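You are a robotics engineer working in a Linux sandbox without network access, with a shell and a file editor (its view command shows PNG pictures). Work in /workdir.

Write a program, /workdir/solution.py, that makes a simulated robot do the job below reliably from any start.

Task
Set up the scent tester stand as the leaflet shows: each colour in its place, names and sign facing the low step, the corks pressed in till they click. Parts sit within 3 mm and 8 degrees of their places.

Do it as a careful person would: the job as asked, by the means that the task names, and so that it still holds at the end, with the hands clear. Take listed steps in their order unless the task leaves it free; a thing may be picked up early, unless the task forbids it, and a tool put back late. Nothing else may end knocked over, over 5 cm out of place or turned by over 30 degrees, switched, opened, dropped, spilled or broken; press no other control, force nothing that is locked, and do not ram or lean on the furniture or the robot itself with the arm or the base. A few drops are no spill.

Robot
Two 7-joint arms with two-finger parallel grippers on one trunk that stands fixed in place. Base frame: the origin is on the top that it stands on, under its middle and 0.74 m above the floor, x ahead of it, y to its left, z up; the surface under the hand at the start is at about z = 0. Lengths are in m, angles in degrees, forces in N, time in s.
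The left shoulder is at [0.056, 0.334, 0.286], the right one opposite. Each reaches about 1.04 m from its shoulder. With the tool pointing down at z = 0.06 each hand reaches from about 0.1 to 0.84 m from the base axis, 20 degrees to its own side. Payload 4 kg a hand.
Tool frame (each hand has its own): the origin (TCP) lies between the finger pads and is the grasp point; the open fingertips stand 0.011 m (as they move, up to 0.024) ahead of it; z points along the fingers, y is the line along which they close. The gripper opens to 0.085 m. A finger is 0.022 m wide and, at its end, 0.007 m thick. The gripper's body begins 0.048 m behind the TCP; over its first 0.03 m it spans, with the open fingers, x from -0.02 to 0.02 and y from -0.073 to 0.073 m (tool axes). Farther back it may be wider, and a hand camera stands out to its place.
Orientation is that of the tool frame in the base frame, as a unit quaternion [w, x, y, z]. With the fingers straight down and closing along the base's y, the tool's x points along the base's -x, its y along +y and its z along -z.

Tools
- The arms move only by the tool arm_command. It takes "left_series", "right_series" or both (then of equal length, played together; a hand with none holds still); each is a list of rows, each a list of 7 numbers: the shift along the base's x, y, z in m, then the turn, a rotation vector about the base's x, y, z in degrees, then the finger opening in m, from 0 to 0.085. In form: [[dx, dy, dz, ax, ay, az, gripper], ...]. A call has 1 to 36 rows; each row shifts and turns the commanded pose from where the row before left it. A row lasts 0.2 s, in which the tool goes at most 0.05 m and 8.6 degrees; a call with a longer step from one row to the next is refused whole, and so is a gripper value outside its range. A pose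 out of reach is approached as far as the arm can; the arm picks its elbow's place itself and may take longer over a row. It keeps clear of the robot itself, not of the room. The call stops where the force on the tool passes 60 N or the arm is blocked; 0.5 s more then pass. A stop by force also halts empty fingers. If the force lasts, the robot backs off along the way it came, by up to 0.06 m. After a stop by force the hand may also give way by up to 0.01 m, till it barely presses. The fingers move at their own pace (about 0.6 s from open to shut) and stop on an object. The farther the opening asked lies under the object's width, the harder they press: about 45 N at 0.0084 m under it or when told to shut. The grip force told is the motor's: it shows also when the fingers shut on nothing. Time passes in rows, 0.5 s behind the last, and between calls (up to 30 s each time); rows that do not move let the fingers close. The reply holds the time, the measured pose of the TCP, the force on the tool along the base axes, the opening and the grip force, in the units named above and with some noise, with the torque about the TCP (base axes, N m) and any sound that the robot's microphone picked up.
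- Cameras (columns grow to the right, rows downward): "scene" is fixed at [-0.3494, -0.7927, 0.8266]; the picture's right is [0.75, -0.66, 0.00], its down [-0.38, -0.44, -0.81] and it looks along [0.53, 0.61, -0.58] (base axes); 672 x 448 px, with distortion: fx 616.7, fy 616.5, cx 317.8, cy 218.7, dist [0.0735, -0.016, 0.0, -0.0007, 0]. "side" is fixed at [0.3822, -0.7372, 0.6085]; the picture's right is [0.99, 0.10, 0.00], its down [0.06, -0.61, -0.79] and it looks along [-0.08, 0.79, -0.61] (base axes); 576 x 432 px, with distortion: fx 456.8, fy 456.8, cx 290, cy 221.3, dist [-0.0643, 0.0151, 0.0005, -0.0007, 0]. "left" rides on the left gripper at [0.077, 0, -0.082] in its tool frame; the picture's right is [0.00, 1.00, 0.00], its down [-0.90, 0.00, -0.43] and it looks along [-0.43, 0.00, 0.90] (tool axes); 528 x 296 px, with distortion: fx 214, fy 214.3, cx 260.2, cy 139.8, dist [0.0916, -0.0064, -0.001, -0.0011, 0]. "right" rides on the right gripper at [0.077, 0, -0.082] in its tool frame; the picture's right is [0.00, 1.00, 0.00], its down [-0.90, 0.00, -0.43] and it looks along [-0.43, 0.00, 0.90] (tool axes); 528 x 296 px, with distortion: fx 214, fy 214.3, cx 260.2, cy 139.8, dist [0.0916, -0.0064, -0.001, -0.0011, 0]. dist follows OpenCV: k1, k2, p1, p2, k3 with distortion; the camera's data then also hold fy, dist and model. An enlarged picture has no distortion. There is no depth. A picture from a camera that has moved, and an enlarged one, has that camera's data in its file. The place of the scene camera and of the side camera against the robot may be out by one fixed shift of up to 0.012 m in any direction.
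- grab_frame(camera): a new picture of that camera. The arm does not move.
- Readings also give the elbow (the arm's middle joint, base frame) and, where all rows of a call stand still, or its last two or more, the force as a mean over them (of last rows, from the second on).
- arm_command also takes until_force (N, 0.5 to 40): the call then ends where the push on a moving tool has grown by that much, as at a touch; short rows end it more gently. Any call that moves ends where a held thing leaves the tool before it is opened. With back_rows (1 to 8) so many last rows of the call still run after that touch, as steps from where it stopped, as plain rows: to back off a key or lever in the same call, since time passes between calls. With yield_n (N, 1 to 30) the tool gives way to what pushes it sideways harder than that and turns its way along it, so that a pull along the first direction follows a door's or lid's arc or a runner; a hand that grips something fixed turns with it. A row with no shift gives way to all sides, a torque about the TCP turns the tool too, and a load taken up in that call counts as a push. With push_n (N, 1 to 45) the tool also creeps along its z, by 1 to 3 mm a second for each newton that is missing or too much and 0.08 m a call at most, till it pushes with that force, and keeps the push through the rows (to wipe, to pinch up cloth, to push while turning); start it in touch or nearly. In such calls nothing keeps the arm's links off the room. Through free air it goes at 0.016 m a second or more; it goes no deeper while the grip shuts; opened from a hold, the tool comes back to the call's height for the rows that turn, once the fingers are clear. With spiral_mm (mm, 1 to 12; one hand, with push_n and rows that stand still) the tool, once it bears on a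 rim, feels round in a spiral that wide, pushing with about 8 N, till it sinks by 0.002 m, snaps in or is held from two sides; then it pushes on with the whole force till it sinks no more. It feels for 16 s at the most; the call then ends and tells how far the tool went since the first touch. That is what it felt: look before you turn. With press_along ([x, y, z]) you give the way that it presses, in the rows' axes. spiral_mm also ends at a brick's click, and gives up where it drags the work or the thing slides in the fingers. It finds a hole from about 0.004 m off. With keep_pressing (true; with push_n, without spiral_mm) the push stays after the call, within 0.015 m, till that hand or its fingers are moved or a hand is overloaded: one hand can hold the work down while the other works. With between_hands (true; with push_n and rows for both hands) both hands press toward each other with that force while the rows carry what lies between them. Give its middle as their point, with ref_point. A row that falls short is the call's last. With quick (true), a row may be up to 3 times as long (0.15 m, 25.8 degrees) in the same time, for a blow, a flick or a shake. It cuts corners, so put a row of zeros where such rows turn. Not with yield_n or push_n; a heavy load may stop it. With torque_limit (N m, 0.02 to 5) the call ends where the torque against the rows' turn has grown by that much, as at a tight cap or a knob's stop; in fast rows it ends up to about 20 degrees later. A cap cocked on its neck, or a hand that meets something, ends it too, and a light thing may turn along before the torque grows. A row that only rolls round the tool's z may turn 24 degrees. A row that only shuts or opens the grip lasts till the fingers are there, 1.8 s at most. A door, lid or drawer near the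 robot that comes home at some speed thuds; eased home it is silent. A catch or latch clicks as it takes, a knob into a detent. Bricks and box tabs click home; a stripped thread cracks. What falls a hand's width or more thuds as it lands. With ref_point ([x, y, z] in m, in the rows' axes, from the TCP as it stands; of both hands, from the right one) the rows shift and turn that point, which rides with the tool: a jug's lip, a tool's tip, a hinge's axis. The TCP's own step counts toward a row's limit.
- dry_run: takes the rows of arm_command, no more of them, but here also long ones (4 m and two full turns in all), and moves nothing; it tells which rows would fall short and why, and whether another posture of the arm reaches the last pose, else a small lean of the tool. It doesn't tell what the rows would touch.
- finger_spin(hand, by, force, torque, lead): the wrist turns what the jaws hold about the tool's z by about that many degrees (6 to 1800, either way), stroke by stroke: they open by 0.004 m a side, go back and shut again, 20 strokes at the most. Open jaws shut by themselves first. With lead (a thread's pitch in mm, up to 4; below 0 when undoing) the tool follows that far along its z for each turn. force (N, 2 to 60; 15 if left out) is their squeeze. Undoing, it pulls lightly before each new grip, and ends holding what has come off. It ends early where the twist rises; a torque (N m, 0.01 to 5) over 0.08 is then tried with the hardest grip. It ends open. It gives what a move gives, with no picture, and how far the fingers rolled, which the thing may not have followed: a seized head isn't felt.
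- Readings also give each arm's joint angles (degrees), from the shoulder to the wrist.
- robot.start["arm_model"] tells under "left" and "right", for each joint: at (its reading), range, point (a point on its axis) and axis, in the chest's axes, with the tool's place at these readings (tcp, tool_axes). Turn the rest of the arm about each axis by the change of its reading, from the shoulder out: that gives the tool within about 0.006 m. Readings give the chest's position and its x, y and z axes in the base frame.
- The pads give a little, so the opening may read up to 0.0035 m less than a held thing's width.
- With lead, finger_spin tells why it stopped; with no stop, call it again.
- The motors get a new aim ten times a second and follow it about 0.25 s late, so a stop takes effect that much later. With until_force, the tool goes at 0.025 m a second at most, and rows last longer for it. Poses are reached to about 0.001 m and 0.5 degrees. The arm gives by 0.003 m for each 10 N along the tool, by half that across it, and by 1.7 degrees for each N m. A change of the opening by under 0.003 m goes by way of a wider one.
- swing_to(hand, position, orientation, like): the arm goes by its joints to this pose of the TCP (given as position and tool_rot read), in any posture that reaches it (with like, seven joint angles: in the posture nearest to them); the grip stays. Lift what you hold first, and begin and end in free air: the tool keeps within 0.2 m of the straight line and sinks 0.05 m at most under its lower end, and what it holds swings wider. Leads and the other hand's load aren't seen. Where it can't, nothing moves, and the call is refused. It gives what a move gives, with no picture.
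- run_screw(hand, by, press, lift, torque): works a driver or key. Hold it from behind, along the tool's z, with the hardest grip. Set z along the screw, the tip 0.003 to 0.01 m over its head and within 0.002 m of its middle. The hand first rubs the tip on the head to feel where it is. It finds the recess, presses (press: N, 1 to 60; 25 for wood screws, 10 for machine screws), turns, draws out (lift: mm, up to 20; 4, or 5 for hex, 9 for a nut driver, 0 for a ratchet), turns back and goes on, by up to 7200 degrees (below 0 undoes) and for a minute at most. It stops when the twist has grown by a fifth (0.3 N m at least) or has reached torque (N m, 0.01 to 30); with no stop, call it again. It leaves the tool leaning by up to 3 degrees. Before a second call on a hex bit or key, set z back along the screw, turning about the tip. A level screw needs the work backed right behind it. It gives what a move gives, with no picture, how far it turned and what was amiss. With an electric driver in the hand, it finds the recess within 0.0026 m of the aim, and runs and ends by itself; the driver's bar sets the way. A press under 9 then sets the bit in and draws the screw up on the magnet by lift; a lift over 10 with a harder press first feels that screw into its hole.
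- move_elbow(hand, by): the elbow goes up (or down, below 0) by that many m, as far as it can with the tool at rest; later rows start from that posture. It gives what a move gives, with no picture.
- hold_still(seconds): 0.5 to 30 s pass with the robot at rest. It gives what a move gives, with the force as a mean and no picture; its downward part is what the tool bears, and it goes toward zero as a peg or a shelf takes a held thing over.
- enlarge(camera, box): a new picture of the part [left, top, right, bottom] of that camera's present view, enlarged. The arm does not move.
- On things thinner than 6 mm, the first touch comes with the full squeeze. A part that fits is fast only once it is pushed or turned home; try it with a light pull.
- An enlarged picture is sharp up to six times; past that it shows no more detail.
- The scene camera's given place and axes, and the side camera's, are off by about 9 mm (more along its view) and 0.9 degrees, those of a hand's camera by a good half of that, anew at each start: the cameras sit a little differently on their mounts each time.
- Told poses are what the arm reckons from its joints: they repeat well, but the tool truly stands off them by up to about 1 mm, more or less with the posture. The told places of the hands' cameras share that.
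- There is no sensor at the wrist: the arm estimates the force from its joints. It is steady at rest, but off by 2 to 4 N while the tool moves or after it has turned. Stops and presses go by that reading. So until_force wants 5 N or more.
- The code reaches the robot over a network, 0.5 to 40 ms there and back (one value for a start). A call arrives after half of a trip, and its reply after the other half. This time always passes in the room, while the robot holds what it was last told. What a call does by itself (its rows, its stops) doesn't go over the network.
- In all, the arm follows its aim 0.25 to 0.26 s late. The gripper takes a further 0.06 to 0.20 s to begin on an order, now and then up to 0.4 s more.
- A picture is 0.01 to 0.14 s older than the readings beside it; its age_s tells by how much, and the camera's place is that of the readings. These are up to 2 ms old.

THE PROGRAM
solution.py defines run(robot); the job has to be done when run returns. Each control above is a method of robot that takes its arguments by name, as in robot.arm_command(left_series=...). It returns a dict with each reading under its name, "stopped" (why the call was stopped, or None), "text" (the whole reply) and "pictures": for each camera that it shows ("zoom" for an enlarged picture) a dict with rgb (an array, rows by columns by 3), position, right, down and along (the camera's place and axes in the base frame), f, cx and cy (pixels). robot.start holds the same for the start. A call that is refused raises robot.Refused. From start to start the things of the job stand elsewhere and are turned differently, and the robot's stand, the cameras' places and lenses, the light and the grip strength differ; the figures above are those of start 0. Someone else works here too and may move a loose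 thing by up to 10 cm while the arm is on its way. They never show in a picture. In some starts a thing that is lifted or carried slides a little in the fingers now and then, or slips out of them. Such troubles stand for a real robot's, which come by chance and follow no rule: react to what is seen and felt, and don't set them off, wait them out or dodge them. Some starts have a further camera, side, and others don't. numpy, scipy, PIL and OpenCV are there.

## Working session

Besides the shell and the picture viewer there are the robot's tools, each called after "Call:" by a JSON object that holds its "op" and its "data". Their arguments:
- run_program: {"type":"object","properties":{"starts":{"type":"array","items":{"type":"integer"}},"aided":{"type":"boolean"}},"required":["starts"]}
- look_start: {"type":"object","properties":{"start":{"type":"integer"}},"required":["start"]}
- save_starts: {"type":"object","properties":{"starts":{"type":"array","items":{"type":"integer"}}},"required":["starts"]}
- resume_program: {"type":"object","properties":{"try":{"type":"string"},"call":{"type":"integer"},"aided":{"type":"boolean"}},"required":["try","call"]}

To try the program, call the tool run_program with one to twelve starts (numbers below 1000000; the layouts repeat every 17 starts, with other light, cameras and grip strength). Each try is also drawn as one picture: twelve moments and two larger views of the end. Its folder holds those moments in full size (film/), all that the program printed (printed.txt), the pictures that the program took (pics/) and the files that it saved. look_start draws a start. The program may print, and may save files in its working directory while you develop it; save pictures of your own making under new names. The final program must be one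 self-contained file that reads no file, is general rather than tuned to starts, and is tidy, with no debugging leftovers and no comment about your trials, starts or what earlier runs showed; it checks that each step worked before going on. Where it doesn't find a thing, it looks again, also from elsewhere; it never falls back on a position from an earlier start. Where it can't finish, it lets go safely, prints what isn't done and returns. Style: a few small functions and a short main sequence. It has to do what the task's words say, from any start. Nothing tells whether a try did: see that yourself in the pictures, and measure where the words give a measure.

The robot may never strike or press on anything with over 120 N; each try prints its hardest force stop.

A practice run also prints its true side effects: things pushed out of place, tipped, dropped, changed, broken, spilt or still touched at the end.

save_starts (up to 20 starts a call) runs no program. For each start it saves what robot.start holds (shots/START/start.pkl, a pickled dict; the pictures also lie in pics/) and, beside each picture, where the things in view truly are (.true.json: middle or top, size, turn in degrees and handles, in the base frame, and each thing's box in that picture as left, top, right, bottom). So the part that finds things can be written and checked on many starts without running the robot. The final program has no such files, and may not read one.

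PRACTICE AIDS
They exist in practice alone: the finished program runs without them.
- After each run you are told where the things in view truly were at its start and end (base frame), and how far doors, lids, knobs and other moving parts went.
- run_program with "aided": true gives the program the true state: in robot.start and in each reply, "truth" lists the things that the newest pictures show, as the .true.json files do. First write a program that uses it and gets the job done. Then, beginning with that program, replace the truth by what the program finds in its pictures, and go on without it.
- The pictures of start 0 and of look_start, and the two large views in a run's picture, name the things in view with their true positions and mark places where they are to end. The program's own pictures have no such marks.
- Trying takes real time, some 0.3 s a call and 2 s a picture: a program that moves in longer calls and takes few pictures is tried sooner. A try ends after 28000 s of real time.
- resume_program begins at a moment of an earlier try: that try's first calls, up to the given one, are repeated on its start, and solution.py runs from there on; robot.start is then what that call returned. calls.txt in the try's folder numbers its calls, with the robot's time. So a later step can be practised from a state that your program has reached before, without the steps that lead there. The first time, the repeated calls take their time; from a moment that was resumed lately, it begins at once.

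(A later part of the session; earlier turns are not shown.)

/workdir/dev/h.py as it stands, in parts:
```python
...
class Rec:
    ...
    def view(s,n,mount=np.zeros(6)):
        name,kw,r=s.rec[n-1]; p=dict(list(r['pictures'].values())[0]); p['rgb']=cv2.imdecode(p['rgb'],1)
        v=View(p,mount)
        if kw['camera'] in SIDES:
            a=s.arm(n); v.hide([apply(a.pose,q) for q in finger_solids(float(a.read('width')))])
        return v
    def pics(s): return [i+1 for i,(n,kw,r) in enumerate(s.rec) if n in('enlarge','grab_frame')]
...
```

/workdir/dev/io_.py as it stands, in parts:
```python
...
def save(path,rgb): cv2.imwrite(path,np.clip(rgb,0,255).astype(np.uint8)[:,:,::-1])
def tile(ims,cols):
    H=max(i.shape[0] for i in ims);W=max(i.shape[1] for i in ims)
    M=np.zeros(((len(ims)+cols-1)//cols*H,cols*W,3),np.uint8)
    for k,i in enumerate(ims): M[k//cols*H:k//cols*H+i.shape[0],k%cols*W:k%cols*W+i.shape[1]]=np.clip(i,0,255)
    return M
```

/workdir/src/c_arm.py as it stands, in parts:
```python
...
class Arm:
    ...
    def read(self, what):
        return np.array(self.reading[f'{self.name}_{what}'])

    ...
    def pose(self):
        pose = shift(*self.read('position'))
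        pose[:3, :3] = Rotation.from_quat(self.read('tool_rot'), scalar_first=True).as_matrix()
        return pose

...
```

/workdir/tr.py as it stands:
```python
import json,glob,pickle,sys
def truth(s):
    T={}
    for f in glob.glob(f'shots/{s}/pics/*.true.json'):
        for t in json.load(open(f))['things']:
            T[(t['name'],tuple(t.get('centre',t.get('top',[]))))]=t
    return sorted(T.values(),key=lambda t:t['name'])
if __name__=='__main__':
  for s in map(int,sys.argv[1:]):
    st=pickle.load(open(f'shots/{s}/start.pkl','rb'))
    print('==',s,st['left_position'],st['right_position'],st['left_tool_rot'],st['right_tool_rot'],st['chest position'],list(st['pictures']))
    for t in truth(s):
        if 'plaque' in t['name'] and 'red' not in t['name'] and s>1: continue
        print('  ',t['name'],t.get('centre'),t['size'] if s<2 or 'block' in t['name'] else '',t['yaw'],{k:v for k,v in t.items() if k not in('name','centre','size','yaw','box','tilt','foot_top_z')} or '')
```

Call:
{"op": "run_program", "data": {"starts": [0,2,3,4,5,7,10,12,14,15], "aided": true}}

```text
start 0: the program ran to its end; ended at 751 s after 494 calls; force stops 0; side effects: none; picture: runs/012_start0/film.png
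truly, at the start (base frame, m): stepped tester block middle [0.344, 0.03, 0.023], turned -90.0 degrees; red scent tester middle [0.132, -0.232, 0.019], turned 7.0 degrees; red name plaque middle [0.327, 0.266, 0.023], turned -106.0 degrees; blue scent tester middle [0.433, -0.348, 0.019], turned 1.0 degrees; blue name plaque middle [0.396, 0.309, 0.023], turned -106.0 degrees; green scent tester middle [0.367, -0.213, 0.019], turned 103.0 degrees; green name plaque middle [0.36, 0.382, 0.023], turned -106.0 degrees; yellow scent tester middle [0.153, -0.075, 0.019], turned -146.0 degrees; yellow name plaque middle [0.38, 0.251, 0.023], turned -106.0 degrees; black scent tester middle [0.166, -0.335, 0.019], turned -105.0 degrees; black name plaque middle [0.343, 0.324, 0.023], turned -106.0 degrees; purple scent tester middle [0.432, -0.159, 0.019], turned -146.0 degrees; purple name plaque middle [0.413, 0.367, 0.023], turned -106.0 degrees; tester sign middle [0.449, 0.294, 0.051], turned -106.0 degrees; steel shaker middle [0.112, 0.205, 0.024], turned -23.0 degrees; tester cork middle [0.224, -0.162, 0.01], turned -127.0 degrees
truly, at the end (base frame, m): stepped tester block middle [0.344, 0.03, 0.023], turned -90.0 degrees; red scent tester middle [0.387, 0.123, 0.055], turned 7.0 degrees; red name plaque middle [0.347, 0.123, 0.053], turned -90.0 degrees; blue scent tester middle [0.387, 0.061, 0.055], turned 31.0 degrees; blue name plaque middle [0.347, 0.06, 0.053], turned -90.0 degrees; green scent tester middle [0.387, -0.002, 0.055], turned 133.0 degrees; green name plaque middle [0.347, -0.001, 0.053], turned -90.0 degrees; yellow scent tester middle [0.387, -0.063, 0.055], turned -177.0 degrees; yellow name plaque middle [0.347, -0.064, 0.053],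 turned -90.0 degrees; black scent tester middle [0.303, 0.107, 0.031], turned -91.0 degrees; black name plaque middle [0.263, 0.107, 0.029], turned -90.0 degrees; purple scent tester middle [0.303, -0.049, 0.031], turned -130.0 degrees; purple name plaque middle [0.263, -0.048, 0.029], turned -90.0 degrees; tester sign middle [0.423, 0.031, 0.081], turned -90.0 degrees; steel shaker middle [0.297, 0.029, 0.036], turned -38.0 degrees; tester cork middle [0.387, 0.123, 0.077], turned -82.0 degrees

start 2: the program ran to its end; ended at 926 s after 568 calls; force stops 0; side effects: none; picture: runs/012_start2/film.png
truly, at the start (base frame, m): stepped tester block middle [0.271, 0.124, 0.023], turned 5.0 degrees; red scent tester middle [0.163, -0.15, 0.019], turned 4.0 degrees; red name plaque middle [0.275, 0.288, 0.023], turned -83.0 degrees; blue scent tester middle [0.071, 0.215, 0.019], turned -9.0 degrees; blue name plaque middle [0.321, 0.355, 0.023], turned -83.0 degrees; green scent tester middle [-0.027, -0.126, 0.019], turned 54.0 degrees; green name plaque middle [0.259, 0.407, 0.023], turned -83.0 degrees; yellow scent tester middle [0.201, -0.034, 0.019], turned 0.0 degrees; yellow name plaque middle [0.329, 0.295, 0.023], turned -83.0 degrees; black scent tester middle [0.549, -0.249, 0.019], turned 66.0 degrees; black name plaque middle [0.267, 0.347, 0.023], turned -83.0 degrees; purple scent tester middle [0.289, -0.058, 0.019], turned 142.0 degrees; purple name plaque middle [0.313, 0.414, 0.023], turned -83.0 degrees; tester sign middle [0.376, 0.362, 0.051], turned -83.0 degrees; steel shaker middle [0.06, 0.085, 0.024], turned -175.0 degrees; tester cork middle [0.1, 0.023, 0.01], turned -96.0 degrees
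truly, at the end (base frame, m): stepped tester block middle [0.271, 0.124, 0.023], turned 5.0 degrees; red scent tester middle [0.174, 0.159, 0.055], turned -36.0 degrees; red name plaque middle [0.177, 0.119, 0.053], turned 5.0 degrees; blue scent tester middle [0.236, 0.164, 0.055], turned -34.0 degrees; blue name plaque middle [0.24, 0.124, 0.053], turned 5.0 degrees; green scent tester middle [0.298, 0.169, 0.055], turned 103.0 degrees; green name plaque middle [0.301, 0.129, 0.053], turned 5.0 degrees; yellow scent tester middle [0.36, 0.174, 0.055], turned 35.0 degrees; yellow name plaque middle [0.362, 0.134, 0.053], turned 5.0 degrees; black scent tester middle [0.196, 0.076, 0.031], turned 86.0 degrees; black name plaque middle [0.199, 0.036, 0.029], turned 5.0 degrees; purple scent tester middle [0.351, 0.089, 0.031], turned 147.0 degrees; purple name plaque middle [0.355, 0.049, 0.029], turned 5.0 degrees; tester sign middle [0.264, 0.204, 0.081], turned 5.0 degrees; steel shaker middle [0.275, 0.077, 0.036], turned 160.0 degrees; tester cork middle [0.298, 0.169, 0.077], turned -47.0 degrees
not done cork purple

start 3: the program ran to its end; ended at 1019 s after 629 calls; force stops 0; side effects: none; picture: runs/012_start3/film.png
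truly, at the start (base frame, m): stepped tester block middle [0.38, 0.032, 0.023], turned 0.0 degrees; red scent tester middle [0.443, -0.38, 0.019], turned -104.0 degrees; red name plaque middle [0.286, 0.218, 0.023], turned -100.0 degrees; blue scent tester middle [0.447, -0.201, 0.019], turned -86.0 degrees; blue name plaque middle [0.351, 0.267, 0.023], turned -100.0 degrees; green scent tester middle [0.194, -0.158, 0.019], turned 60.0 degrees; green name plaque middle [0.308, 0.336, 0.023], turned -100.0 degrees; yellow scent tester middle [0.139, -0.263, 0.019], turned -97.0 degrees; yellow name plaque middle [0.34, 0.208, 0.023], turned -100.0 degrees; black scent tester middle [0.665, -0.354, 0.019], turned 20.0 degrees; black name plaque middle [0.297, 0.277, 0.023], turned -100.0 degrees; purple scent tester middle [0.342, -0.17, 0.019], turned -164.0 degrees; purple name plaque middle [0.362, 0.326, 0.023], turned -100.0 degrees; tester sign middle [0.405, 0.257, 0.051], turned -100.0 degrees; steel shaker middle [0.181, 0.076, 0.024], turned 98.0 degrees; tester cork middle [0.39, -0.1, 0.01], turned -104.0 degrees
truly, at the end (base frame, m): stepped tester block middle [0.38, 0.031, 0.023], turned 0.0 degrees; red scent tester middle [0.286, 0.074, 0.055], turned -29.0 degrees; red name plaque middle [0.286, 0.034, 0.053], turned 0.0 degrees; blue scent tester middle [0.349, 0.075, 0.055], turned -56.0 degrees; blue name plaque middle [0.349, 0.035, 0.053], turned 0.0 degrees; green scent tester middle [0.341, -0.093, 0.019], turned 120.0 degrees; green name plaque middle [0.307, 0.336, 0.023], turned -100.0 degrees; yellow scent tester middle [0.472, 0.075, 0.055], turned -37.0 degrees; yellow name plaque middle [0.473, 0.035, 0.053], turned 0.0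 degrees; black scent tester middle [0.302, -0.01, 0.031], turned 51.0 degrees; black name plaque middle [0.302, -0.049, 0.029], turned 0.0 degrees; purple scent tester middle [0.458, -0.009, 0.031], turned -148.0 degrees; purple name plaque middle [0.458, -0.049, 0.029], turned 0.0 degrees; tester sign middle [0.385, 0.113, 0.086], turned 0.0 degrees; steel shaker middle [0.38, -0.016, 0.036], turned 158.0 degrees; tester cork middle [0.302, -0.01, 0.053], turned -89.0 degrees
not done plaque green
not done jar green
not done sign None

start 4: the program ran to its end; ended at 936 s after 603 calls; force stops 0; side effects: none; picture: runs/012_start4/film.png
truly, at the start (base frame, m): stepped tester block middle [0.382, 0.095, 0.023], turned -174.0 degrees; red scent tester middle [0.212, -0.065, 0.019], turned -123.0 degrees; red name plaque middle [0.342, 0.302, 0.023], turned -85.0 degrees; blue scent tester middle [0.592, -0.282, 0.019], turned 87.0 degrees; blue name plaque middle [0.391, 0.366, 0.023], turned -85.0 degrees; green scent tester middle [0.285, -0.269, 0.019], turned 56.0 degrees; green name plaque middle [0.331, 0.421, 0.023], turned -85.0 degrees; yellow scent tester middle [0.1, -0.19, 0.019], turned 97.0 degrees; yellow name plaque middle [0.397, 0.307, 0.023], turned -85.0 degrees; black scent tester middle [0.145, 0.006, 0.019], turned 16.0 degrees; black name plaque middle [0.336, 0.361, 0.023], turned -85.0 degrees; purple scent tester middle [0.433, -0.133, 0.019], turned -110.0 degrees; purple name plaque middle [0.386, 0.426, 0.023], turned -85.0 degrees; tester sign middle [0.446, 0.372, 0.051], turned -85.0 degrees; steel shaker middle [0.229, 0.323, 0.024], turned -165.0 degrees; tester cork middle [0.483, -0.378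, 0.01], turned -13.0 degrees
truly, at the end (base frame, m): stepped tester block middle [0.382, 0.095, 0.023], turned -174.0 degrees; red scent tester middle [0.238, -0.103, 0.019], turned -150.0 degrees; red name plaque middle [0.474, 0.102, 0.053], turned -174.0 degrees; blue scent tester middle [0.418, 0.056, 0.055], turned 149.0 degrees; blue name plaque middle [0.412, 0.096, 0.053], turned -174.0 degrees; green scent tester middle [0.356, 0.049, 0.055], turned 77.0 degrees; green name plaque middle [0.351, 0.089, 0.053], turned -174.0 degrees; yellow scent tester middle [0.294, 0.043, 0.055], turned 67.0 degrees; yellow name plaque middle [0.289, 0.082, 0.053], turned -174.0 degrees; black scent tester middle [0.479, 0.063, 0.055], turned 82.0 degrees; black name plaque middle [0.45, 0.184, 0.029], turned -174.0 degrees; purple scent tester middle [0.299, 0.127, 0.031], turned -104.0 degrees; purple name plaque middle [0.295, 0.167, 0.029], turned -173.0 degrees; tester sign middle [0.443, 0.372, 0.051], turned -84.0 degrees; steel shaker middle [0.377, 0.142, 0.036], turned 171.0 degrees; tester cork middle [0.356, 0.049, 0.077], turned 39.0 degrees
not done jar black
not done sign None

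start 5: the program ran to its end; ended at 797 s after 530 calls; force stops 0; side effects: none; picture: runs/012_start5/film.png
truly, at the start (base frame, m): stepped tester block middle [0.331, 0.006, 0.023], turned -87.0 degrees; red scent tester middle [0.389, -0.402, 0.019], turned 9.0 degrees; red name plaque middle [0.387, 0.206, 0.023], turned -86.0 degrees; blue scent tester middle [0.424, -0.258, 0.019], turned 89.0 degrees; blue name plaque middle [0.437, 0.27, 0.023], turned -86.0 degrees; green scent tester middle [0.159, -0.311, 0.019], turned -119.0 degrees; green name plaque middle [0.378, 0.326, 0.023], turned -86.0 degrees; yellow scent tester middle [0.226, -0.168, 0.019], turned 161.0 degrees; yellow name plaque middle [0.442, 0.211, 0.023], turned -86.0 degrees; black scent tester middle [0.569, -0.254, 0.019], turned 108.0 degrees; black name plaque middle [0.383, 0.266, 0.023], turned -86.0 degrees; purple scent tester middle [0.317, 0.181, 0.019], turned 118.0 degrees; purple name plaque middle [0.433, 0.33, 0.023], turned -86.0 degrees; tester sign middle [0.492, 0.275, 0.051], turned -86.0 degrees; steel shaker middle [0.252, 0.324, 0.024], turned 3.0 degrees; tester cork middle [0.395, -0.188, 0.01], turned -95.0 degrees
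truly, at the end (base frame, m): stepped tester block middle [0.331, 0.006, 0.023], turned -87.0 degrees; red scent tester middle [0.369, 0.101, 0.055], turned 57.0 degrees; red name plaque middle [0.329, 0.099, 0.053], turned -87.0 degrees; blue scent tester middle [0.372, 0.039, 0.055], turned 137.0 degrees; blue name plaque middle [0.332, 0.036, 0.053], turned -87.0 degrees; green scent tester middle [0.376, -0.023, 0.055], turned -145.0 degrees; green name plaque middle [0.336, -0.026, 0.053], turned -87.0 degrees; yellow scent tester middle [0.38, -0.085, 0.055], turned -166.0 degrees; yellow name plaque middle [0.34, -0.088, 0.053], turned -87.0 degrees; black scent tester middle [0.286, 0.082, 0.031], turned 111.0 degrees; black name plaque middle [0.246, 0.079, 0.029], turned -87.0 degrees; purple scent tester middle [0.295, -0.075, 0.031], turned 107.0 degrees; purple name plaque middle [0.255, -0.078, 0.029], turned -87.0 degrees; tester sign middle [0.412, 0.01, 0.081], turned -87.0 degrees; steel shaker middle [0.252, 0.324, 0.024], turned 3.0 degrees; tester cork middle [0.376, -0.023, 0.077], turned -91.0 degrees
not done shaker None

start 7: the program ran to its end; ended at 813 s after 551 calls; force stops 0; side effects: none; picture: runs/012_start7/film.png
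truly, at the start (base frame, m): stepped tester block middle [0.336, 0.133, 0.023], turned -92.0 degrees; red scent tester middle [0.456, -0.091, 0.019], turned -83.0 degrees; red name plaque middle [0.377, 0.348, 0.023], turned -96.0 degrees; blue scent tester middle [0.145, 0.113, 0.019], turned -56.0 degrees; blue name plaque middle [0.438, 0.402, 0.023], turned -96.0 degrees; green scent tester middle [0.483, 0.068, 0.019], turned 50.0 degrees; green name plaque middle [0.389, 0.467, 0.023], turned -96.0 degrees; yellow scent tester middle [0.297, -0.126, 0.019], turned 117.0 degrees; yellow name plaque middle [0.432, 0.342, 0.023], turned -96.0 degrees; black scent tester middle [0.281, -0.24, 0.019], turned 63.0 degrees; black name plaque middle [0.383, 0.407, 0.023], turned -96.0 degrees; purple scent tester middle [0.29, -0.056, 0.019], turned 92.0 degrees; purple name plaque middle [0.444, 0.462, 0.023], turned -96.0 degrees; tester sign middle [0.492, 0.397, 0.051], turned -96.0 degrees; steel shaker middle [0.164, 0.309, 0.024], turned -118.0 degrees; tester cork middle [0.102, -0.128, 0.01], turned -149.0 degrees
truly, at the end (base frame, m): stepped tester block middle [0.336, 0.133, 0.023], turned -92.0 degrees; red scent tester middle [0.382, 0.224, 0.055], turned -40.0 degrees; red name plaque middle [0.343, 0.225, 0.053], turned -92.0 degrees; blue scent tester middle [0.38, 0.162, 0.055], turned -104.0 degrees; blue name plaque middle [0.341, 0.163, 0.053], turned -92.0 degrees; green scent tester middle [0.378, 0.1, 0.055], turned 63.0 degrees; green name plaque middle [0.338, 0.101, 0.053], turned -92.0 degrees; yellow scent tester middle [0.375, 0.038, 0.055], turned 130.0 degrees; yellow name plaque middle [0.336, 0.04, 0.053], turned -92.0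 degrees; black scent tester middle [0.298, 0.212, 0.031], turned 121.0 degrees; black name plaque middle [0.258, 0.213, 0.029], turned -92.0 degrees; purple scent tester middle [0.292, 0.056, 0.031], turned 120.0 degrees; purple name plaque middle [0.253, 0.058, 0.029], turned -92.0 degrees; tester sign middle [0.417, 0.13, 0.081], turned -92.0 degrees; steel shaker middle [0.288, 0.134, 0.036], turned -157.0 degrees; tester cork middle [0.38, 0.162, 0.077], turned -91.0 degrees
not done shaker None

start 10: the program ran to its end; ended at 1002 s after 635 calls; force stops 0; side effects: none; picture: runs/012_start10/film.png
truly, at the start (base frame, m): stepped tester block middle [0.351, 0.049, 0.023], turned -93.0 degrees; red scent tester middle [0.439, -0.325, 0.019], turned 72.0 degrees; red name plaque middle [0.327, 0.248, 0.023], turned -91.0 degrees; blue scent tester middle [0.169, 0.098, 0.019], turned -108.0 degrees; blue name plaque middle [0.383, 0.307, 0.023], turned -91.0 degrees; green scent tester middle [0.328, -0.241, 0.019], turned 37.0 degrees; green name plaque middle [0.329, 0.368, 0.023], turned -91.0 degrees; yellow scent tester middle [0.117, -0.005, 0.019], turned -104.0 degrees; yellow name plaque middle [0.382, 0.247, 0.023], turned -91.0 degrees; black scent tester middle [0.369, -0.139, 0.019], turned 178.0 degrees; black name plaque middle [0.328, 0.308, 0.023], turned -91.0 degrees; purple scent tester middle [0.182, -0.112, 0.019], turned 84.0 degrees; purple name plaque middle [0.384, 0.367, 0.023], turned -91.0 degrees; tester sign middle [0.438, 0.307, 0.051], turned -91.0 degrees; steel shaker middle [0.223, 0.276, 0.024], turned -126.0 degrees; tester cork middle [0.457, -0.118, 0.01], turned 170.0 degrees
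truly, at the end (base frame, m): stepped tester block middle [0.351, 0.049, 0.023], turned -93.0 degrees; red scent tester middle [0.399, 0.14, 0.055], turned 144.0 degrees; red name plaque middle [0.358, 0.141, 0.053], turned -93.0 degrees; blue scent tester middle [0.395, 0.078, 0.055], turned -110.0 degrees; blue name plaque middle [0.355, 0.079, 0.053], turned -93.0 degrees; green scent tester middle [0.393, 0.016, 0.055], turned 64.0 degrees; green name plaque middle [0.352, 0.017, 0.053], turned -93.0 degrees; yellow scent tester middle [0.39, -0.046, 0.055], turned -152.0 degrees; yellow name plaque middle [0.349, -0.045, 0.053], turned -93.0 degrees; black scent tester middle [0.314, 0.129, 0.031], turned -155.0 degrees; black name plaque middle [0.324, 0.309, 0.023], turned -91.0 degrees; purple scent tester middle [0.306, -0.027, 0.031], turned 141.0 degrees; purple name plaque middle [0.381, 0.367, 0.023], turned -91.0 degrees; tester sign middle [0.437, 0.306, 0.051], turned -91.0 degrees; steel shaker middle [0.304, 0.052, 0.036], turned -129.0 degrees; tester cork middle [0.39, -0.046, 0.077], turned 167.0 degrees
not done plaque black
not done plaque purple
not done sign None

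start 12: the program ran to its end; ended at 1000 s after 606 calls; force stops 0; side effects: none; picture: runs/012_start12/film.png
truly, at the start (base frame, m): stepped tester block middle [0.358, -0.019, 0.023], turned -98.0 degrees; red scent tester middle [0.096, -0.21, 0.019], turned 30.0 degrees; red name plaque middle [0.292, 0.219, 0.023], turned -100.0 degrees; blue scent tester middle [0.187, -0.095, 0.019], turned -116.0 degrees; blue name plaque middle [0.356, 0.269, 0.023], turned -100.0 degrees; green scent tester middle [0.632, -0.295, 0.019], turned 72.0 degrees; green name plaque middle [0.312, 0.337, 0.023], turned -100.0 degrees; yellow scent tester middle [0.148, -0.364, 0.019], turned -67.0 degrees; yellow name plaque middle [0.346, 0.209, 0.023], turned -100.0 degrees; black scent tester middle [0.261, -0.221, 0.019], turned -66.0 degrees; black name plaque middle [0.302, 0.278, 0.023], turned -100.0 degrees; purple scent tester middle [0.257, -0.307, 0.019], turned -155.0 degrees; purple name plaque middle [0.366, 0.328, 0.023], turned -100.0 degrees; tester sign middle [0.41, 0.259, 0.051], turned -100.0 degrees; steel shaker middle [0.126, 0.017, 0.024], turned 48.0 degrees; tester cork middle [0.201, -0.031, 0.01], turned 160.0 degrees
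truly, at the end (base frame, m): stepped tester block middle [0.358, -0.019, 0.023], turned -98.0 degrees; red scent tester middle [0.414, 0.066, 0.055], turned 21.0 degrees; red name plaque middle [0.374, 0.073, 0.053], turned -98.0 degrees; blue scent tester middle [0.405, 0.005, 0.055], turned -79.0 degrees; blue name plaque middle [0.365, 0.01, 0.053], turned -98.0 degrees; green scent tester middle [0.396, -0.056, 0.055], turned 163.0 degrees; green name plaque middle [0.357, -0.05, 0.053], turned -98.0 degrees; yellow scent tester middle [0.387, -0.118, 0.055], turned -45.0 degrees; yellow name plaque middle [0.347, -0.113, 0.053], turned -98.0 degrees; black scent tester middle [0.329, 0.063, 0.031], turned -42.0 degrees; black name plaque middle [0.288, 0.069, 0.029], turned -98.0 degrees; purple scent tester middle [0.306, -0.09, 0.031], turned -148.0 degrees; purple name plaque middle [0.267, -0.086, 0.029], turned -98.0 degrees; tester sign middle [0.436, -0.031, 0.081], turned -98.0 degrees; steel shaker middle [0.312, -0.013, 0.036], turned 25.0 degrees; tester cork middle [0.414, 0.066, 0.077], turned -164.0 degrees
not done cork black
not done cork purple
not done sign None

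start 14: the program ran to its end; ended at 771 s after 519 calls; force stops 0; side effects: none; picture: runs/012_start14/film.png
truly, at the start (base frame, m): stepped tester block middle [0.337, 0.047, 0.023], turned -92.0 degrees; red scent tester middle [0.612, -0.316, 0.019], turned -9.0 degrees; red name plaque middle [0.236, 0.242, 0.023], turned -89.0 degrees; blue scent tester middle [0.405, -0.206, 0.019], turned 85.0 degrees; blue name plaque middle [0.29, 0.303, 0.023], turned -89.0 degrees; green scent tester middle [0.503, -0.238, 0.019], turned 26.0 degrees; green name plaque middle [0.234, 0.362, 0.023], turned -89.0 degrees; yellow scent tester middle [0.12, -0.096, 0.019], turned -167.0 degrees; yellow name plaque middle [0.291, 0.243, 0.023], turned -89.0 degrees; black scent tester middle [0.478, -0.014, 0.019], turned 131.0 degrees; black name plaque middle [0.235, 0.302, 0.023], turned -89.0 degrees; purple scent tester middle [0.178, 0.002, 0.019], turned 47.0 degrees; purple name plaque middle [0.289, 0.363, 0.023], turned -89.0 degrees; tester sign middle [0.345, 0.304, 0.051], turned -89.0 degrees; steel shaker middle [0.136, 0.103, 0.024], turned 117.0 degrees; tester cork middle [0.249, -0.146, 0.01], turned -121.0 degrees
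truly, at the end (base frame, m): stepped tester block middle [0.337, 0.047, 0.023], turned -92.0 degrees; red scent tester middle [0.383, 0.139, 0.055], turned 79.0 degrees; red name plaque middle [0.343, 0.14, 0.053], turned -92.0 degrees; blue scent tester middle [0.38, 0.077, 0.055], turned 128.0 degrees; blue name plaque middle [0.341, 0.078, 0.053], turned -92.0 degrees; green scent tester middle [0.378, 0.015, 0.055], turned 69.0 degrees; green name plaque middle [0.339, 0.016, 0.053], turned -92.0 degrees; yellow scent tester middle [0.377, -0.047, 0.055], turned -109.0 degrees; yellow name plaque middle [0.337, -0.045, 0.053], turned -92.0 degrees; black scent tester middle [0.299, 0.127, 0.031], turned 130.0 degrees; black name plaque middle [0.258, 0.128, 0.029], turned -92.0 degrees; purple scent tester middle [0.293, -0.03, 0.031], turned 76.0 degrees; purple name plaque middle [0.253, -0.029, 0.029], turned -92.0 degrees; tester sign middle [0.352, 0.307, 0.051], turned -86.0 degrees; steel shaker middle [0.29, 0.049, 0.036], turned 116.0 degrees; tester cork middle [0.38, 0.077, 0.077], turned -93.0 degrees
not done sign None

start 15: the program ran to its end; ended at 981 s after 612 calls; force stops 0; side effects: none; picture: runs/012_start15/film.png
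truly, at the start (base frame, m): stepped tester block middle [0.289, 0.174, 0.023], turned 178.0 degrees; red scent tester middle [0.187, -0.076, 0.019], turned 128.0 degrees; red name plaque middle [0.283, 0.376, 0.023], turned -102.0 degrees; blue scent tester middle [0.222, -0.341, 0.019], turned 173.0 degrees; blue name plaque middle [0.349, 0.424, 0.023], turned -102.0 degrees; green scent tester middle [0.383, -0.117, 0.019], turned -17.0 degrees; green name plaque middle [0.307, 0.494, 0.023], turned -102.0 degrees; yellow scent tester middle [0.144, -0.221, 0.019], turned -24.0 degrees; yellow name plaque middle [0.336, 0.365, 0.023], turned -102.0 degrees; black scent tester middle [0.501, -0.131, 0.019], turned 56.0 degrees; black name plaque middle [0.295, 0.435, 0.023], turned -102.0 degrees; purple scent tester middle [0.253, -0.201, 0.019], turned -169.0 degrees; purple name plaque middle [0.361, 0.482, 0.023], turned -102.0 degrees; tester sign middle [0.403, 0.412, 0.051], turned -102.0 degrees; steel shaker middle [0.183, 0.433, 0.024], turned -8.0 degrees; tester cork middle [0.273, 0.008, 0.01], turned 10.0 degrees
truly, at the end (base frame, m): stepped tester block middle [0.289, 0.174, 0.023], turned 178.0 degrees; red scent tester middle [0.381, 0.127, 0.055], turned 112.0 degrees; red name plaque middle [0.382, 0.168, 0.053], turned 178.0 degrees; blue scent tester middle [0.319, 0.13, 0.055], turned -174.0 degrees; blue name plaque middle [0.319, 0.17, 0.053], turned 178.0 degrees; green scent tester middle [0.257, 0.132, 0.055], turned -5.0 degrees; green name plaque middle [0.257, 0.173, 0.053], turned 178.0 degrees; yellow scent tester middle [0.225, -0.156, 0.019], turned -68.0 degrees; yellow name plaque middle [0.196, 0.175, 0.053],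 turned 178.0 degrees; black scent tester middle [0.369, 0.212, 0.031], turned 69.0 degrees; black name plaque middle [0.37, 0.252, 0.029], turned 178.0 degrees; purple scent tester middle [0.213, 0.218, 0.031], turned -172.0 degrees; purple name plaque middle [0.214, 0.258, 0.029], turned 178.0 degrees; tester sign middle [0.285, 0.093, 0.081], turned 177.0 degrees; steel shaker middle [0.291, 0.221, 0.036], turned -26.0 degrees; tester cork middle [0.369, 0.212, 0.053], turned 8.0 degrees
not done plaque purple
not done jar yellow
not done cork purple
```

```bash
cd /workdir; stat -c %y runs/012_start*/log.txt | cut -c12-19 | tr '\n' ' '; echo; for s in 0 2 3 4 5; do echo "--- $s"; awk '/==/{h=$3" "$4} /SLID|MOVED|TROUBLE|spiral \[|press|travel|REFUSED|heard|STOP/{print h": "$0}' runs/012_start$s/log.txt | sed "s/{'name.*centre/c/; s/'size.*'yaw/yaw/; s/, 'foot.*//" | grep -v push_n | cut -c1-190; done
```

```text
23:15:37 23:18:48 23:20:18 23:15:38 23:19:02 23:18:30 23:19:12 23:18:34 23:16:14 23:16:55 
--- 0
plaque yellow: 137   SLID [-0.3  0.2 -4.8] 0 -90.0
plaque black: 158   SLID [ 0.4  0.  -5. ] 0 -90.0
jar black: 286   MOVED black scent tester [0.436, -0.036, 0.262] -78.0 6 -> [0.348, 0.3, 0.316] -51.0 12
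jar purple: 312   SLID [ 0.1  0.6 -4.8] 1 -130.0
--- 2
plaque yellow: 137   SLID [-0.3  0.  -4.2] 1 5.0
cork yellow: 399   #399 arm_com l  t=648.8 p=[0.3581, -0.1047, 0.0766] F=[-1.6, -1.0, 1.2] w=0.0 g=16.2 STOP stopped in row 9 (left hand): the held thing left the tool; the commanded pose is
cork yellow: 399 TROUBLE stopped in row 9 (left hand): the held thing left the tool; the commanded pose is now the measured one 
cork purple: 466 TROUBLE the block is not where it was 
cork purple: 505 TROUBLE it was not found 
--- 3
plaque red: 72   spiral [-1.88  3.33  0.89  1.95  0.69  0.27] [] stopped in row 3 (right hand): it sank and bears again, or is held from two sides; the commanded pose is now the measured one
plaque green: 107   #107 arm_com r  t=196.6 p=[0.3078, 0.3366, 0.09] F=[0.5, 0.9, 0.9] w=0.0 g=23.0 STOP stopped in row 8 (right hand): the held thing left the tool; the commanded pose is no
plaque green: 107 TROUBLE stopped in row 8 (right hand): the held thing left the tool; the commanded pose is now the measured one c': [0.308, 0.336, 0.023], yaw': -101.0, 'tilt': 0
plaque green: 147 TROUBLE it was not found c': [0.308, 0.336, 0.023], yaw': -101.0, 'tilt': 0
plaque black: 200   SLID [-0.3 -0.8 -3. ] 1 1.0
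jar green: 289   MOVED green scent tester [0.194, -0.158, 0.079] 60.0 0 -> [0.344, -0.093, 0.019] 107.0 90
jar green: 289   #289 swing_t l  t=489.7 p=[0.3804, 0.0106, 0.1292] F=[1.1, 1.8, -0.6] w=0.0 g=20.6 STOP stopped (left hand): the held thing left the tool; the commanded pose is now the meas
jar green: 289 TROUBLE stopped (left hand): the held thing left the tool; the commanded pose is now the measured one c': [0.344, -0.093, 0.019], yaw': 107.0, 'tilt': 90
jar green: 328 TROUBLE it was not found c': [0.344, -0.093, 0.019], yaw': 107.0, 'tilt': 90
jar black: 378   MOVED black scent tester [0.664, -0.353, 0.079] 20.0 0 -> [0.349, -0.3, 0.317] 30.0 12
cork green: 468   press [ 3.09  0.21 14.47  0.    0.07 -0.1 ] []
sign None: 552   spiral [ 2.09 -0.2  -3.11 -0.    0.11 -0.04] [] chest axes: [[1.0, 0.0, 0.0001], [0.0, 1.0, 0.0], [-0.0001, 0.0, 1.0]]
sign None: 554 TROUBLE the arm fell short c': [0.385, 0.113, 0.086], yaw': 0.0, 'tilt': 4
sign None: 594 TROUBLE it was not found c': [0.385, 0.113, 0.086], yaw': 0.0, 'tilt': 4
--- 4
plaque black: 155   SLID [-0.5  0.1 -2.9] 0 -174.0
jar red: 191   MOVED red scent tester [0.212, -0.065, 0.019] -123.0 0 -> [0.238, -0.103, 0.019] -150.0 90
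jar red: 191   #191 arm_com l  t=303.0 p=[0.2121, -0.0649, 0.1007] F=[0.4, 0.1, -0.3] w=0.0 g=16.1 STOP stopped in row 10 (left hand): the held thing left the tool; the commanded pose is now
jar red: 191 TROUBLE stopped in row 10 (left hand): the held thing left the tool; the commanded pose is now the measured one c': [0.238, -0.103, 0.019], yaw': -150.0, 'tilt': 90
jar red: 213   SLID [  93.3 -109.2  -60.3] 90 -150.0
jar red: 217   SLID [-240.6 -166.5  -71.1] 90 -150.0
jar blue: 244   spiral [-0.96  1.15  0.8   0.    0.   -0.42] [] stopped in row 3 (right hand): it sank and bears again, or is held from two sides; the commanded pose is now the measured one
jar yellow: 280   MOVED yellow scent tester [0.1, -0.19, 0.019] 97.0 0 -> [0.097, -0.194, 0.019] 93.0 0
jar yellow: 280   #280 arm_com l  t=444.9 p=[0.1002, -0.1895, 0.0847] F=[-0.6, -1.9, 0.7] w=0.0 g=16.6 STOP stopped in row 9 (left hand): the held thing left the tool; the commanded pose is 
jar yellow: 280 TROUBLE stopped in row 9 (left hand): the held thing left the tool; the commanded pose is now the measured one c': [0.097, -0.194, 0.019], yaw': 93.0, 'tilt': 0
jar yellow: 312   SLID [ 0.9 -1.3 -2.3] 0 67.0
jar black: 345 TROUBLE it was not found c': [0.479, 0.063, 0.055], yaw': 82.0, 'tilt': 0
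cork red: 387   #387 arm_com r  t=605.7 p=[0.4236, -0.2341, 0.0768] F=[0.8, 0.5, -2.0] w=0.0 g=16.7 STOP stopped in row 9 (right hand): the held thing left the tool; the commanded pose is no
cork red: 387 TROUBLE stopped in row 9 (right hand): the held thing left the tool; the commanded pose is now the measured one 
cork black: 497   press [ 0.02 -0.08 14.72  0.1  -0.05  0.29] []
sign None: 530 TROUBLE it is not where it was c': [0.443, 0.372, 0.051], yaw': -84.0, 'tilt': 0
sign None: 569 TROUBLE it was not found c': [0.443, 0.372, 0.051], yaw': -84.0, 'tilt': 0
--- 5
cork purple: 433 TROUBLE the grip missed it 
sign None: 483   SLID [-0.8 -3.  -0.3] 0 -87.0
shaker None: 516 TROUBLE it was not found c': [0.252, 0.324, 0.024], yaw': 3.0, 'tilt': 0
```

```bash
cd /workdir; cat > ev.sh <<'E'
#!/bin/sh
for d in "$@"; do echo "--- $d"; awk '/==/{h=$3" "$4} /SLID|MOVED|TROUBLE|spiral \[|press|travel|REFUSED|heard|STOP|Error|!!/{print h": "$0}' runs/$d/log.txt | sed "s/{'name.*centre/c/; s/'size.*'yaw/yaw/; s/, 'foot.*//; s/; the commanded pose.*measured one//; s/stopped \(in row [0-9]* \)*([a-z]* hand): //; s/scent tester/jar/; s/name plaque/plq/" | grep -v "push_n" | cut -c1-170; done
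E
chmod +x ev.sh; ./ev.sh 012_start7 012_start10 012_start12 012_start14 012_start15
```

```text
--- 012_start7
shaker None: 497 TROUBLE the block is not where it was c': [0.29, 0.135, 0.07], yaw': -151.0, 'tilt': 0
shaker None: 537 TROUBLE it was not found c': [0.288, 0.134, 0.036], yaw': -157.0, 'tilt': 0
--- 012_start10
plaque black: 143 TROUBLE it is not where it was c': [0.324, 0.309, 0.023], yaw': -91.0, 'tilt': 0
plaque black: 182 TROUBLE it was not found c': [0.324, 0.309, 0.023], yaw': -91.0, 'tilt': 0
plaque purple: 201 TROUBLE it is not where it was c': [0.381, 0.367, 0.023], yaw': -91.0, 'tilt': 0
plaque purple: 240 TROUBLE it was not found c': [0.381, 0.367, 0.023], yaw': -91.0, 'tilt': 0
jar blue: 274   MOVED blue jar [0.169, 0.098, 0.019] -108.0 0 -> [0.14, 0.157, 0.019] -107.0 0
jar blue: 275   MOVED blue jar [0.14, 0.157, 0.019] -107.0 0 -> [0.136, 0.165, 0.019] -107.0 0
jar blue: 276 TROUBLE it is not where it was c': [0.136, 0.165, 0.019], yaw': -107.0, 'tilt': 0
cork yellow: 459 TROUBLE it is not where it was 
cork purple: 519 TROUBLE it is not where it was 
sign None: 561 TROUBLE the force on the tool changed by as much as was asked; the commanded pose now lies on the row's line, as far along as the tool got c': [0.435, 0.30
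sign None: 600 TROUBLE it was not found c': [0.437, 0.306, 0.051], yaw': -91.0, 'tilt': 3
--- 012_start12
plaque blue: 94   spiral [-0.81 -2.61  0.69 -1.03  0.32 -0.1 ] [] it sank and bears again, or is held from two sides
plaque yellow: 140   spiral [-1.47 -2.87  0.89 -1.45  0.1   0.01] [] it sank and bears again, or is held from two sides
plaque black: 162   spiral [-1.99 -2.52  0.79 -0.85  0.63  0.1 ] [] it sank and bears again, or is held from two sides
jar green: 245   MOVED green jar [0.634, -0.296, 0.079] 72.0 1 -> [0.35, -0.301, 0.316] 120.0 12
jar green: 252   spiral [-4.21  3.25 -8.63  1.22  0.44 -2.48] [] it sank and bears again, or is held from two sides
cork black: 425   spiral [-2.58 -3.29 -0.17 -1.06 -0.23 -2.55] ['snap'] chest axes: [[1.0, 0.0, 0.0001], [0.0, 1.0, 0.0], [-0.0001, 0.0, 1.0]]
cork black: 427 TROUBLE the arm fell short 
cork black: 458   spiral [ -1.2    3.41 -18.78  -0.56   0.41  -0.04] [] chest axes: [[1.0, 0.0, 0.0001], [0.0, 1.0, 0.0], [-0.0001, 0.0, 1.0]]
cork black: 459   press [ -1.58   3.75 -15.78  -0.51   0.26   0.07] []
cork black: 461 TROUBLE the arm fell short 
cork purple: 501 TROUBLE it was not found 
sign None: 531   spiral [-0.26 -3.08  1.19 -0.67 -0.28 -0.65] [] chest axes: [[1.0, 0.0, 0.0001], [0.0, 1.0, 0.0], [-0.0001, 0.0, 1.0]]
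sign None: 533 TROUBLE the arm fell short c': [0.436, -0.031, 0.081], yaw': -98.0, 'tilt': 3
sign None: 572 TROUBLE it was not found c': [0.436, -0.031, 0.081], yaw': -98.0, 'tilt': 3
--- 012_start14
plaque purple: 168   MOVED tester sign [0.345, 0.304, 0.051] -89.0 0 -> [0.352, 0.306, 0.051] -86.0 7
sign None: 446 TROUBLE the force on the tool changed by as much as was asked; the commanded pose now lies on the row's line, as far along as the tool got c': [0.352, 0.30
sign None: 485 TROUBLE it was not found c': [0.352, 0.307, 0.051], yaw': -86.0, 'tilt': 7
--- 012_start15
plaque red: 71   #71 arm_com r {'until_force': 8} t=141.1 p=[0.3775, 0.1678, 0.0839] F=[0.7, 0.3, 2.0] w=0.0048 g=33.3 STOP the force on the tool changed by as much as wa
plaque blue: 95   #95 arm_com l {'until_force': 8} t=180.8 p=[0.3209, 0.1702, 0.0837] F=[-0.2, 0.0, 0.2] w=0.0048 g=33.2 STOP the force on the tool changed by as much as 
plaque green: 117   #117 arm_com l {'until_force': 8} t=210.2 p=[0.2584, 0.1728, 0.0815] F=[0.6, -0.4, 0.4] w=0.0048 g=33.4 STOP the force on the tool changed by as much 
plaque yellow: 137   #137 arm_com l {'until_force': 8} t=237.1 p=[0.2015, 0.1748, 0.0841] F=[-0.4, -0.4, 1.0] w=0.0048 g=32.7 STOP the force on the tool changed by as muc
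plaque black: 159   #159 arm_com l {'until_force': 8} t=267.9 p=[0.37, 0.2521, 0.0575] F=[-0.4, -0.7, 0.9] w=0.0048 g=33.5 STOP the force on the tool changed by as much a
plaque purple: 176   #176 arm_com l {'until_force': 10} t=292.3 p=[0.2231, 0.2585, 0.0963] F=[-0.5, -0.7, 0.3] w=0.0 g=28.9 STOP the held thing left the tool {'head pan, 
plaque purple: 176 TROUBLE the held thing left the tool c': [0.214, 0.258, 0.029], yaw': 178.0, 'tilt': 0
plaque purple: 215 TROUBLE it was not found c': [0.214, 0.258, 0.029], yaw': 178.0, 'tilt': 0
jar red: 243   #243 arm_com r {'until_force': 8} t=407.9 p=[0.3812, 0.1269, 0.0772] F=[0.4, -1.3, -0.2] w=0.0375 g=35.6 STOP the force on the tool changed by as much as w
jar blue: 267   #267 arm_com l {'until_force': 8} t=448.4 p=[0.3184, 0.1305, 0.0773] F=[-0.4, 0.1, 0.6] w=0.0381 g=35.6 STOP the force on the tool changed by as much as w
jar green: 287   #287 arm_com l {'until_force': 8} t=475.1 p=[0.2565, 0.1324, 0.0774] F=[0.7, -0.2, 0.9] w=0.0381 g=35.0 STOP the force on the tool changed by as much as 
jar yellow: 302   MOVED yellow jar [0.145, -0.22, 0.079] -24.0 0 -> [0.225, -0.156, 0.019] -68.0 90
jar yellow: 302   #302 swing_t l  t=495.8 p=[0.1889, -0.1068, 0.1278] F=[-1.9, -0.3, -0.4] w=0.0 g=28.8 STOP the held thing left the tool {'head pan, tilt': [-3.0, 68.8]}
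jar yellow: 302 TROUBLE the held thing left the tool c': [0.225, -0.156, 0.019], yaw': -68.0, 'tilt': 90
jar yellow: 342 TROUBLE it was not found c': [0.225, -0.156, 0.019], yaw': -68.0, 'tilt': 90
jar black: 372   #372 arm_com r {'until_force': 8} t=614.9 p=[0.3691, 0.2122, 0.053] F=[-0.1, -0.4, -0.5] w=0.0381 g=35.6 STOP the force on the tool changed by as much as
jar purple: 388   MOVED purple jar [0.254, -0.201, 0.079] -170.0 0 -> [0.35, -0.3, 0.316] 124.0 12
jar purple: 395   #395 arm_com r {'until_force': 8} t=649.1 p=[0.2123, 0.2231, 0.0546] F=[-3.4, 1.4, 0.2] w=0.0381 g=35.7 STOP the force on the tool changed by as much as
cork red: 416   #416 arm_com r {'until_force': 8} t=679.3 p=[0.3803, 0.1279, 0.0996] F=[-2.8, 1.6, 3.2] w=0.0319 g=36.0 STOP the force on the tool changed by as much as w
cork blue: 424 TROUBLE it is not where it was 
cork blue: 452   #452 arm_com r {'until_force': 8} t=735.5 p=[0.3187, 0.13, 0.0998] F=[1.7, -1.5, 1.1] w=0.0319 g=35.8 STOP the force on the tool changed by as much as wa
cork green: 472   #472 arm_com r {'until_force': 8} t=762.2 p=[0.2567, 0.1327, 0.0999] F=[-1.4, 1.1, 1.3] w=0.0319 g=35.5 STOP the force on the tool changed by as much as
cork yellow: 494   press [ 0.28  0.01 15.12  0.2   0.16 -0.12] []
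cork black: 516   #516 arm_com r {'until_force': 8} t=819.7 p=[0.3687, 0.2116, 0.0759] F=[-1.5, 1.7, 0.9] w=0.0319 g=35.7 STOP the force on the tool changed by as much as
cork purple: 534   #534 swing_t r  t=846.5 p=[0.4125, -0.0704, 0.2922] F=[-0.5, 0.1, 1.0] w=0.0 g=28.3 STOP the held thing left the tool {'head pan, tilt': [-3.0, 68.8], 
cork purple: 534 TROUBLE the held thing left the tool 
cork purple: 550 TROUBLE it is not where it was 
sign None: 582   #582 arm_com l {'until_force': 8} t=932.7 p=[0.286, 0.0937, 0.1246] F=[0.7, -0.8, 0.6] w=0.0048 g=33.6 STOP the force on the tool changed by as much as w
shaker None: 606   #606 arm_com r {'until_force': 8} t=971.1 p=[0.2903, 0.2166, 0.0622] F=[1.8, -1.2, 1.2] w=0.0437 g=35.5 STOP the force on the tool changed by as much a
```

```bash
cd /workdir; cat > /tmp/a.py <<'E'
exec(open('dev/h.py').read())
ims=[]
for run,n in (('012_start2',399),('012_start3',107),('012_start3',289),('012_start4',191),('012_start4',280),('012_start4',387),('012_start15',176),('012_start15',302),('012_start15',534)):
    R=Rec(run); p=[k for k in R.pics() if k>n][:3]
    ims+= [R.view(k).rgb for k in p[:2]]
    print(run,n,[ (R.rec[k][0],R.rec[k][2].get('time'),R.rec[k][2].get('heard')) for k in range(n-2,n+1)])
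save('/tmp/o.png',cv2.resize(tile(ims,4),None,fx=.9,fy=.9,interpolation=cv2.INTER_AREA))
R=Rec('012_start15'); print([k for k in R.start]); print(R.start['text'][-300:]); print({k:v for k,v in R.start['pictures']['scene'].items() if k!='rgb'})
E
python3 /tmp/a.py
```

```text
012_start2 399 [('arm_command', 646.5, None), ('arm_command', 648.8, None), ('hold_still', 650.3, None)]
012_start3 107 [('arm_command', 194.5, None), ('arm_command', 196.6, None), ('hold_still', 198.1, None)]
012_start3 289 [('enlarge', None, None), ('swing_to', 489.7, None), ('hold_still', 491.2, None)]
012_start4 191 [('arm_command', 300.0, None), ('arm_command', 303.0, None), ('hold_still', 304.5, None)]
012_start4 280 [('arm_command', 442.7, None), ('arm_command', 444.9, None), ('hold_still', 446.4, None)]
012_start4 387 [('arm_command', 603.5, None), ('arm_command', 605.7, None), ('hold_still', 607.2, None)]
012_start15 176 [('swing_to', 290.5, None), ('arm_command', 292.3, None), ('hold_still', 293.9, None)]
012_start15 302 [('enlarge', None, None), ('swing_to', 495.8, None), ('hold_still', 497.3, None)]
012_start15 534 [('swing_to', 844.4, None), ('swing_to', 846.5, 'thud'), ('hold_still', 848.0, None)]
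['stopped', 'text', 'time', 'left_position', 'left_tool_rot', 'left_contact_force', 'left_ft_torque', 'left_width', 'left_grasp_force', 'left_joint angles', 'left_elbow', 'right_position', 'right_tool_rot', 'right_contact_force', 'right_ft_torque', 'right_width', 'right_grasp_force', 'right_joint angles', 'right_elbow', 'chest position', 'chest axes', 'head pan, tilt', 'truth', 'pictures', 'arm_model']
que: [0.0, 0.0, 0.0]
right_width: 0.0851
right_grasp_force: 0.1
right_joint angles: [50.9, 23.8, 3.6, 78.2, -1.5, 78.0, 132.7]
right_elbow: [0.172, -0.201, 0.6712]
chest position: [-0.0, -0.0, 0.2856]
chest axes: [[1.0, -0.0002, 0.0], [0.0002, 1.0, 0.0], [0.0, 0.0, 1.0]]
head pan, tilt: [-3.0, 68.8]
{'position': array([-0.095, -0.003,  0.777]), 'right': array([-0.052, -0.999,  0.   ]), 'down': array([-0.931,  0.049, -0.362]), 'along': array([ 0.362, -0.019, -0.932]), 'f': 296.9, 'cx': 317.8, 'cy': 218.7, 'fy': 296.8, 'dist': array([ 0.073, -0.016,  0.   , -0.001,  0.   ]), 'model': 'radial', 'age_s': 0.046}
```

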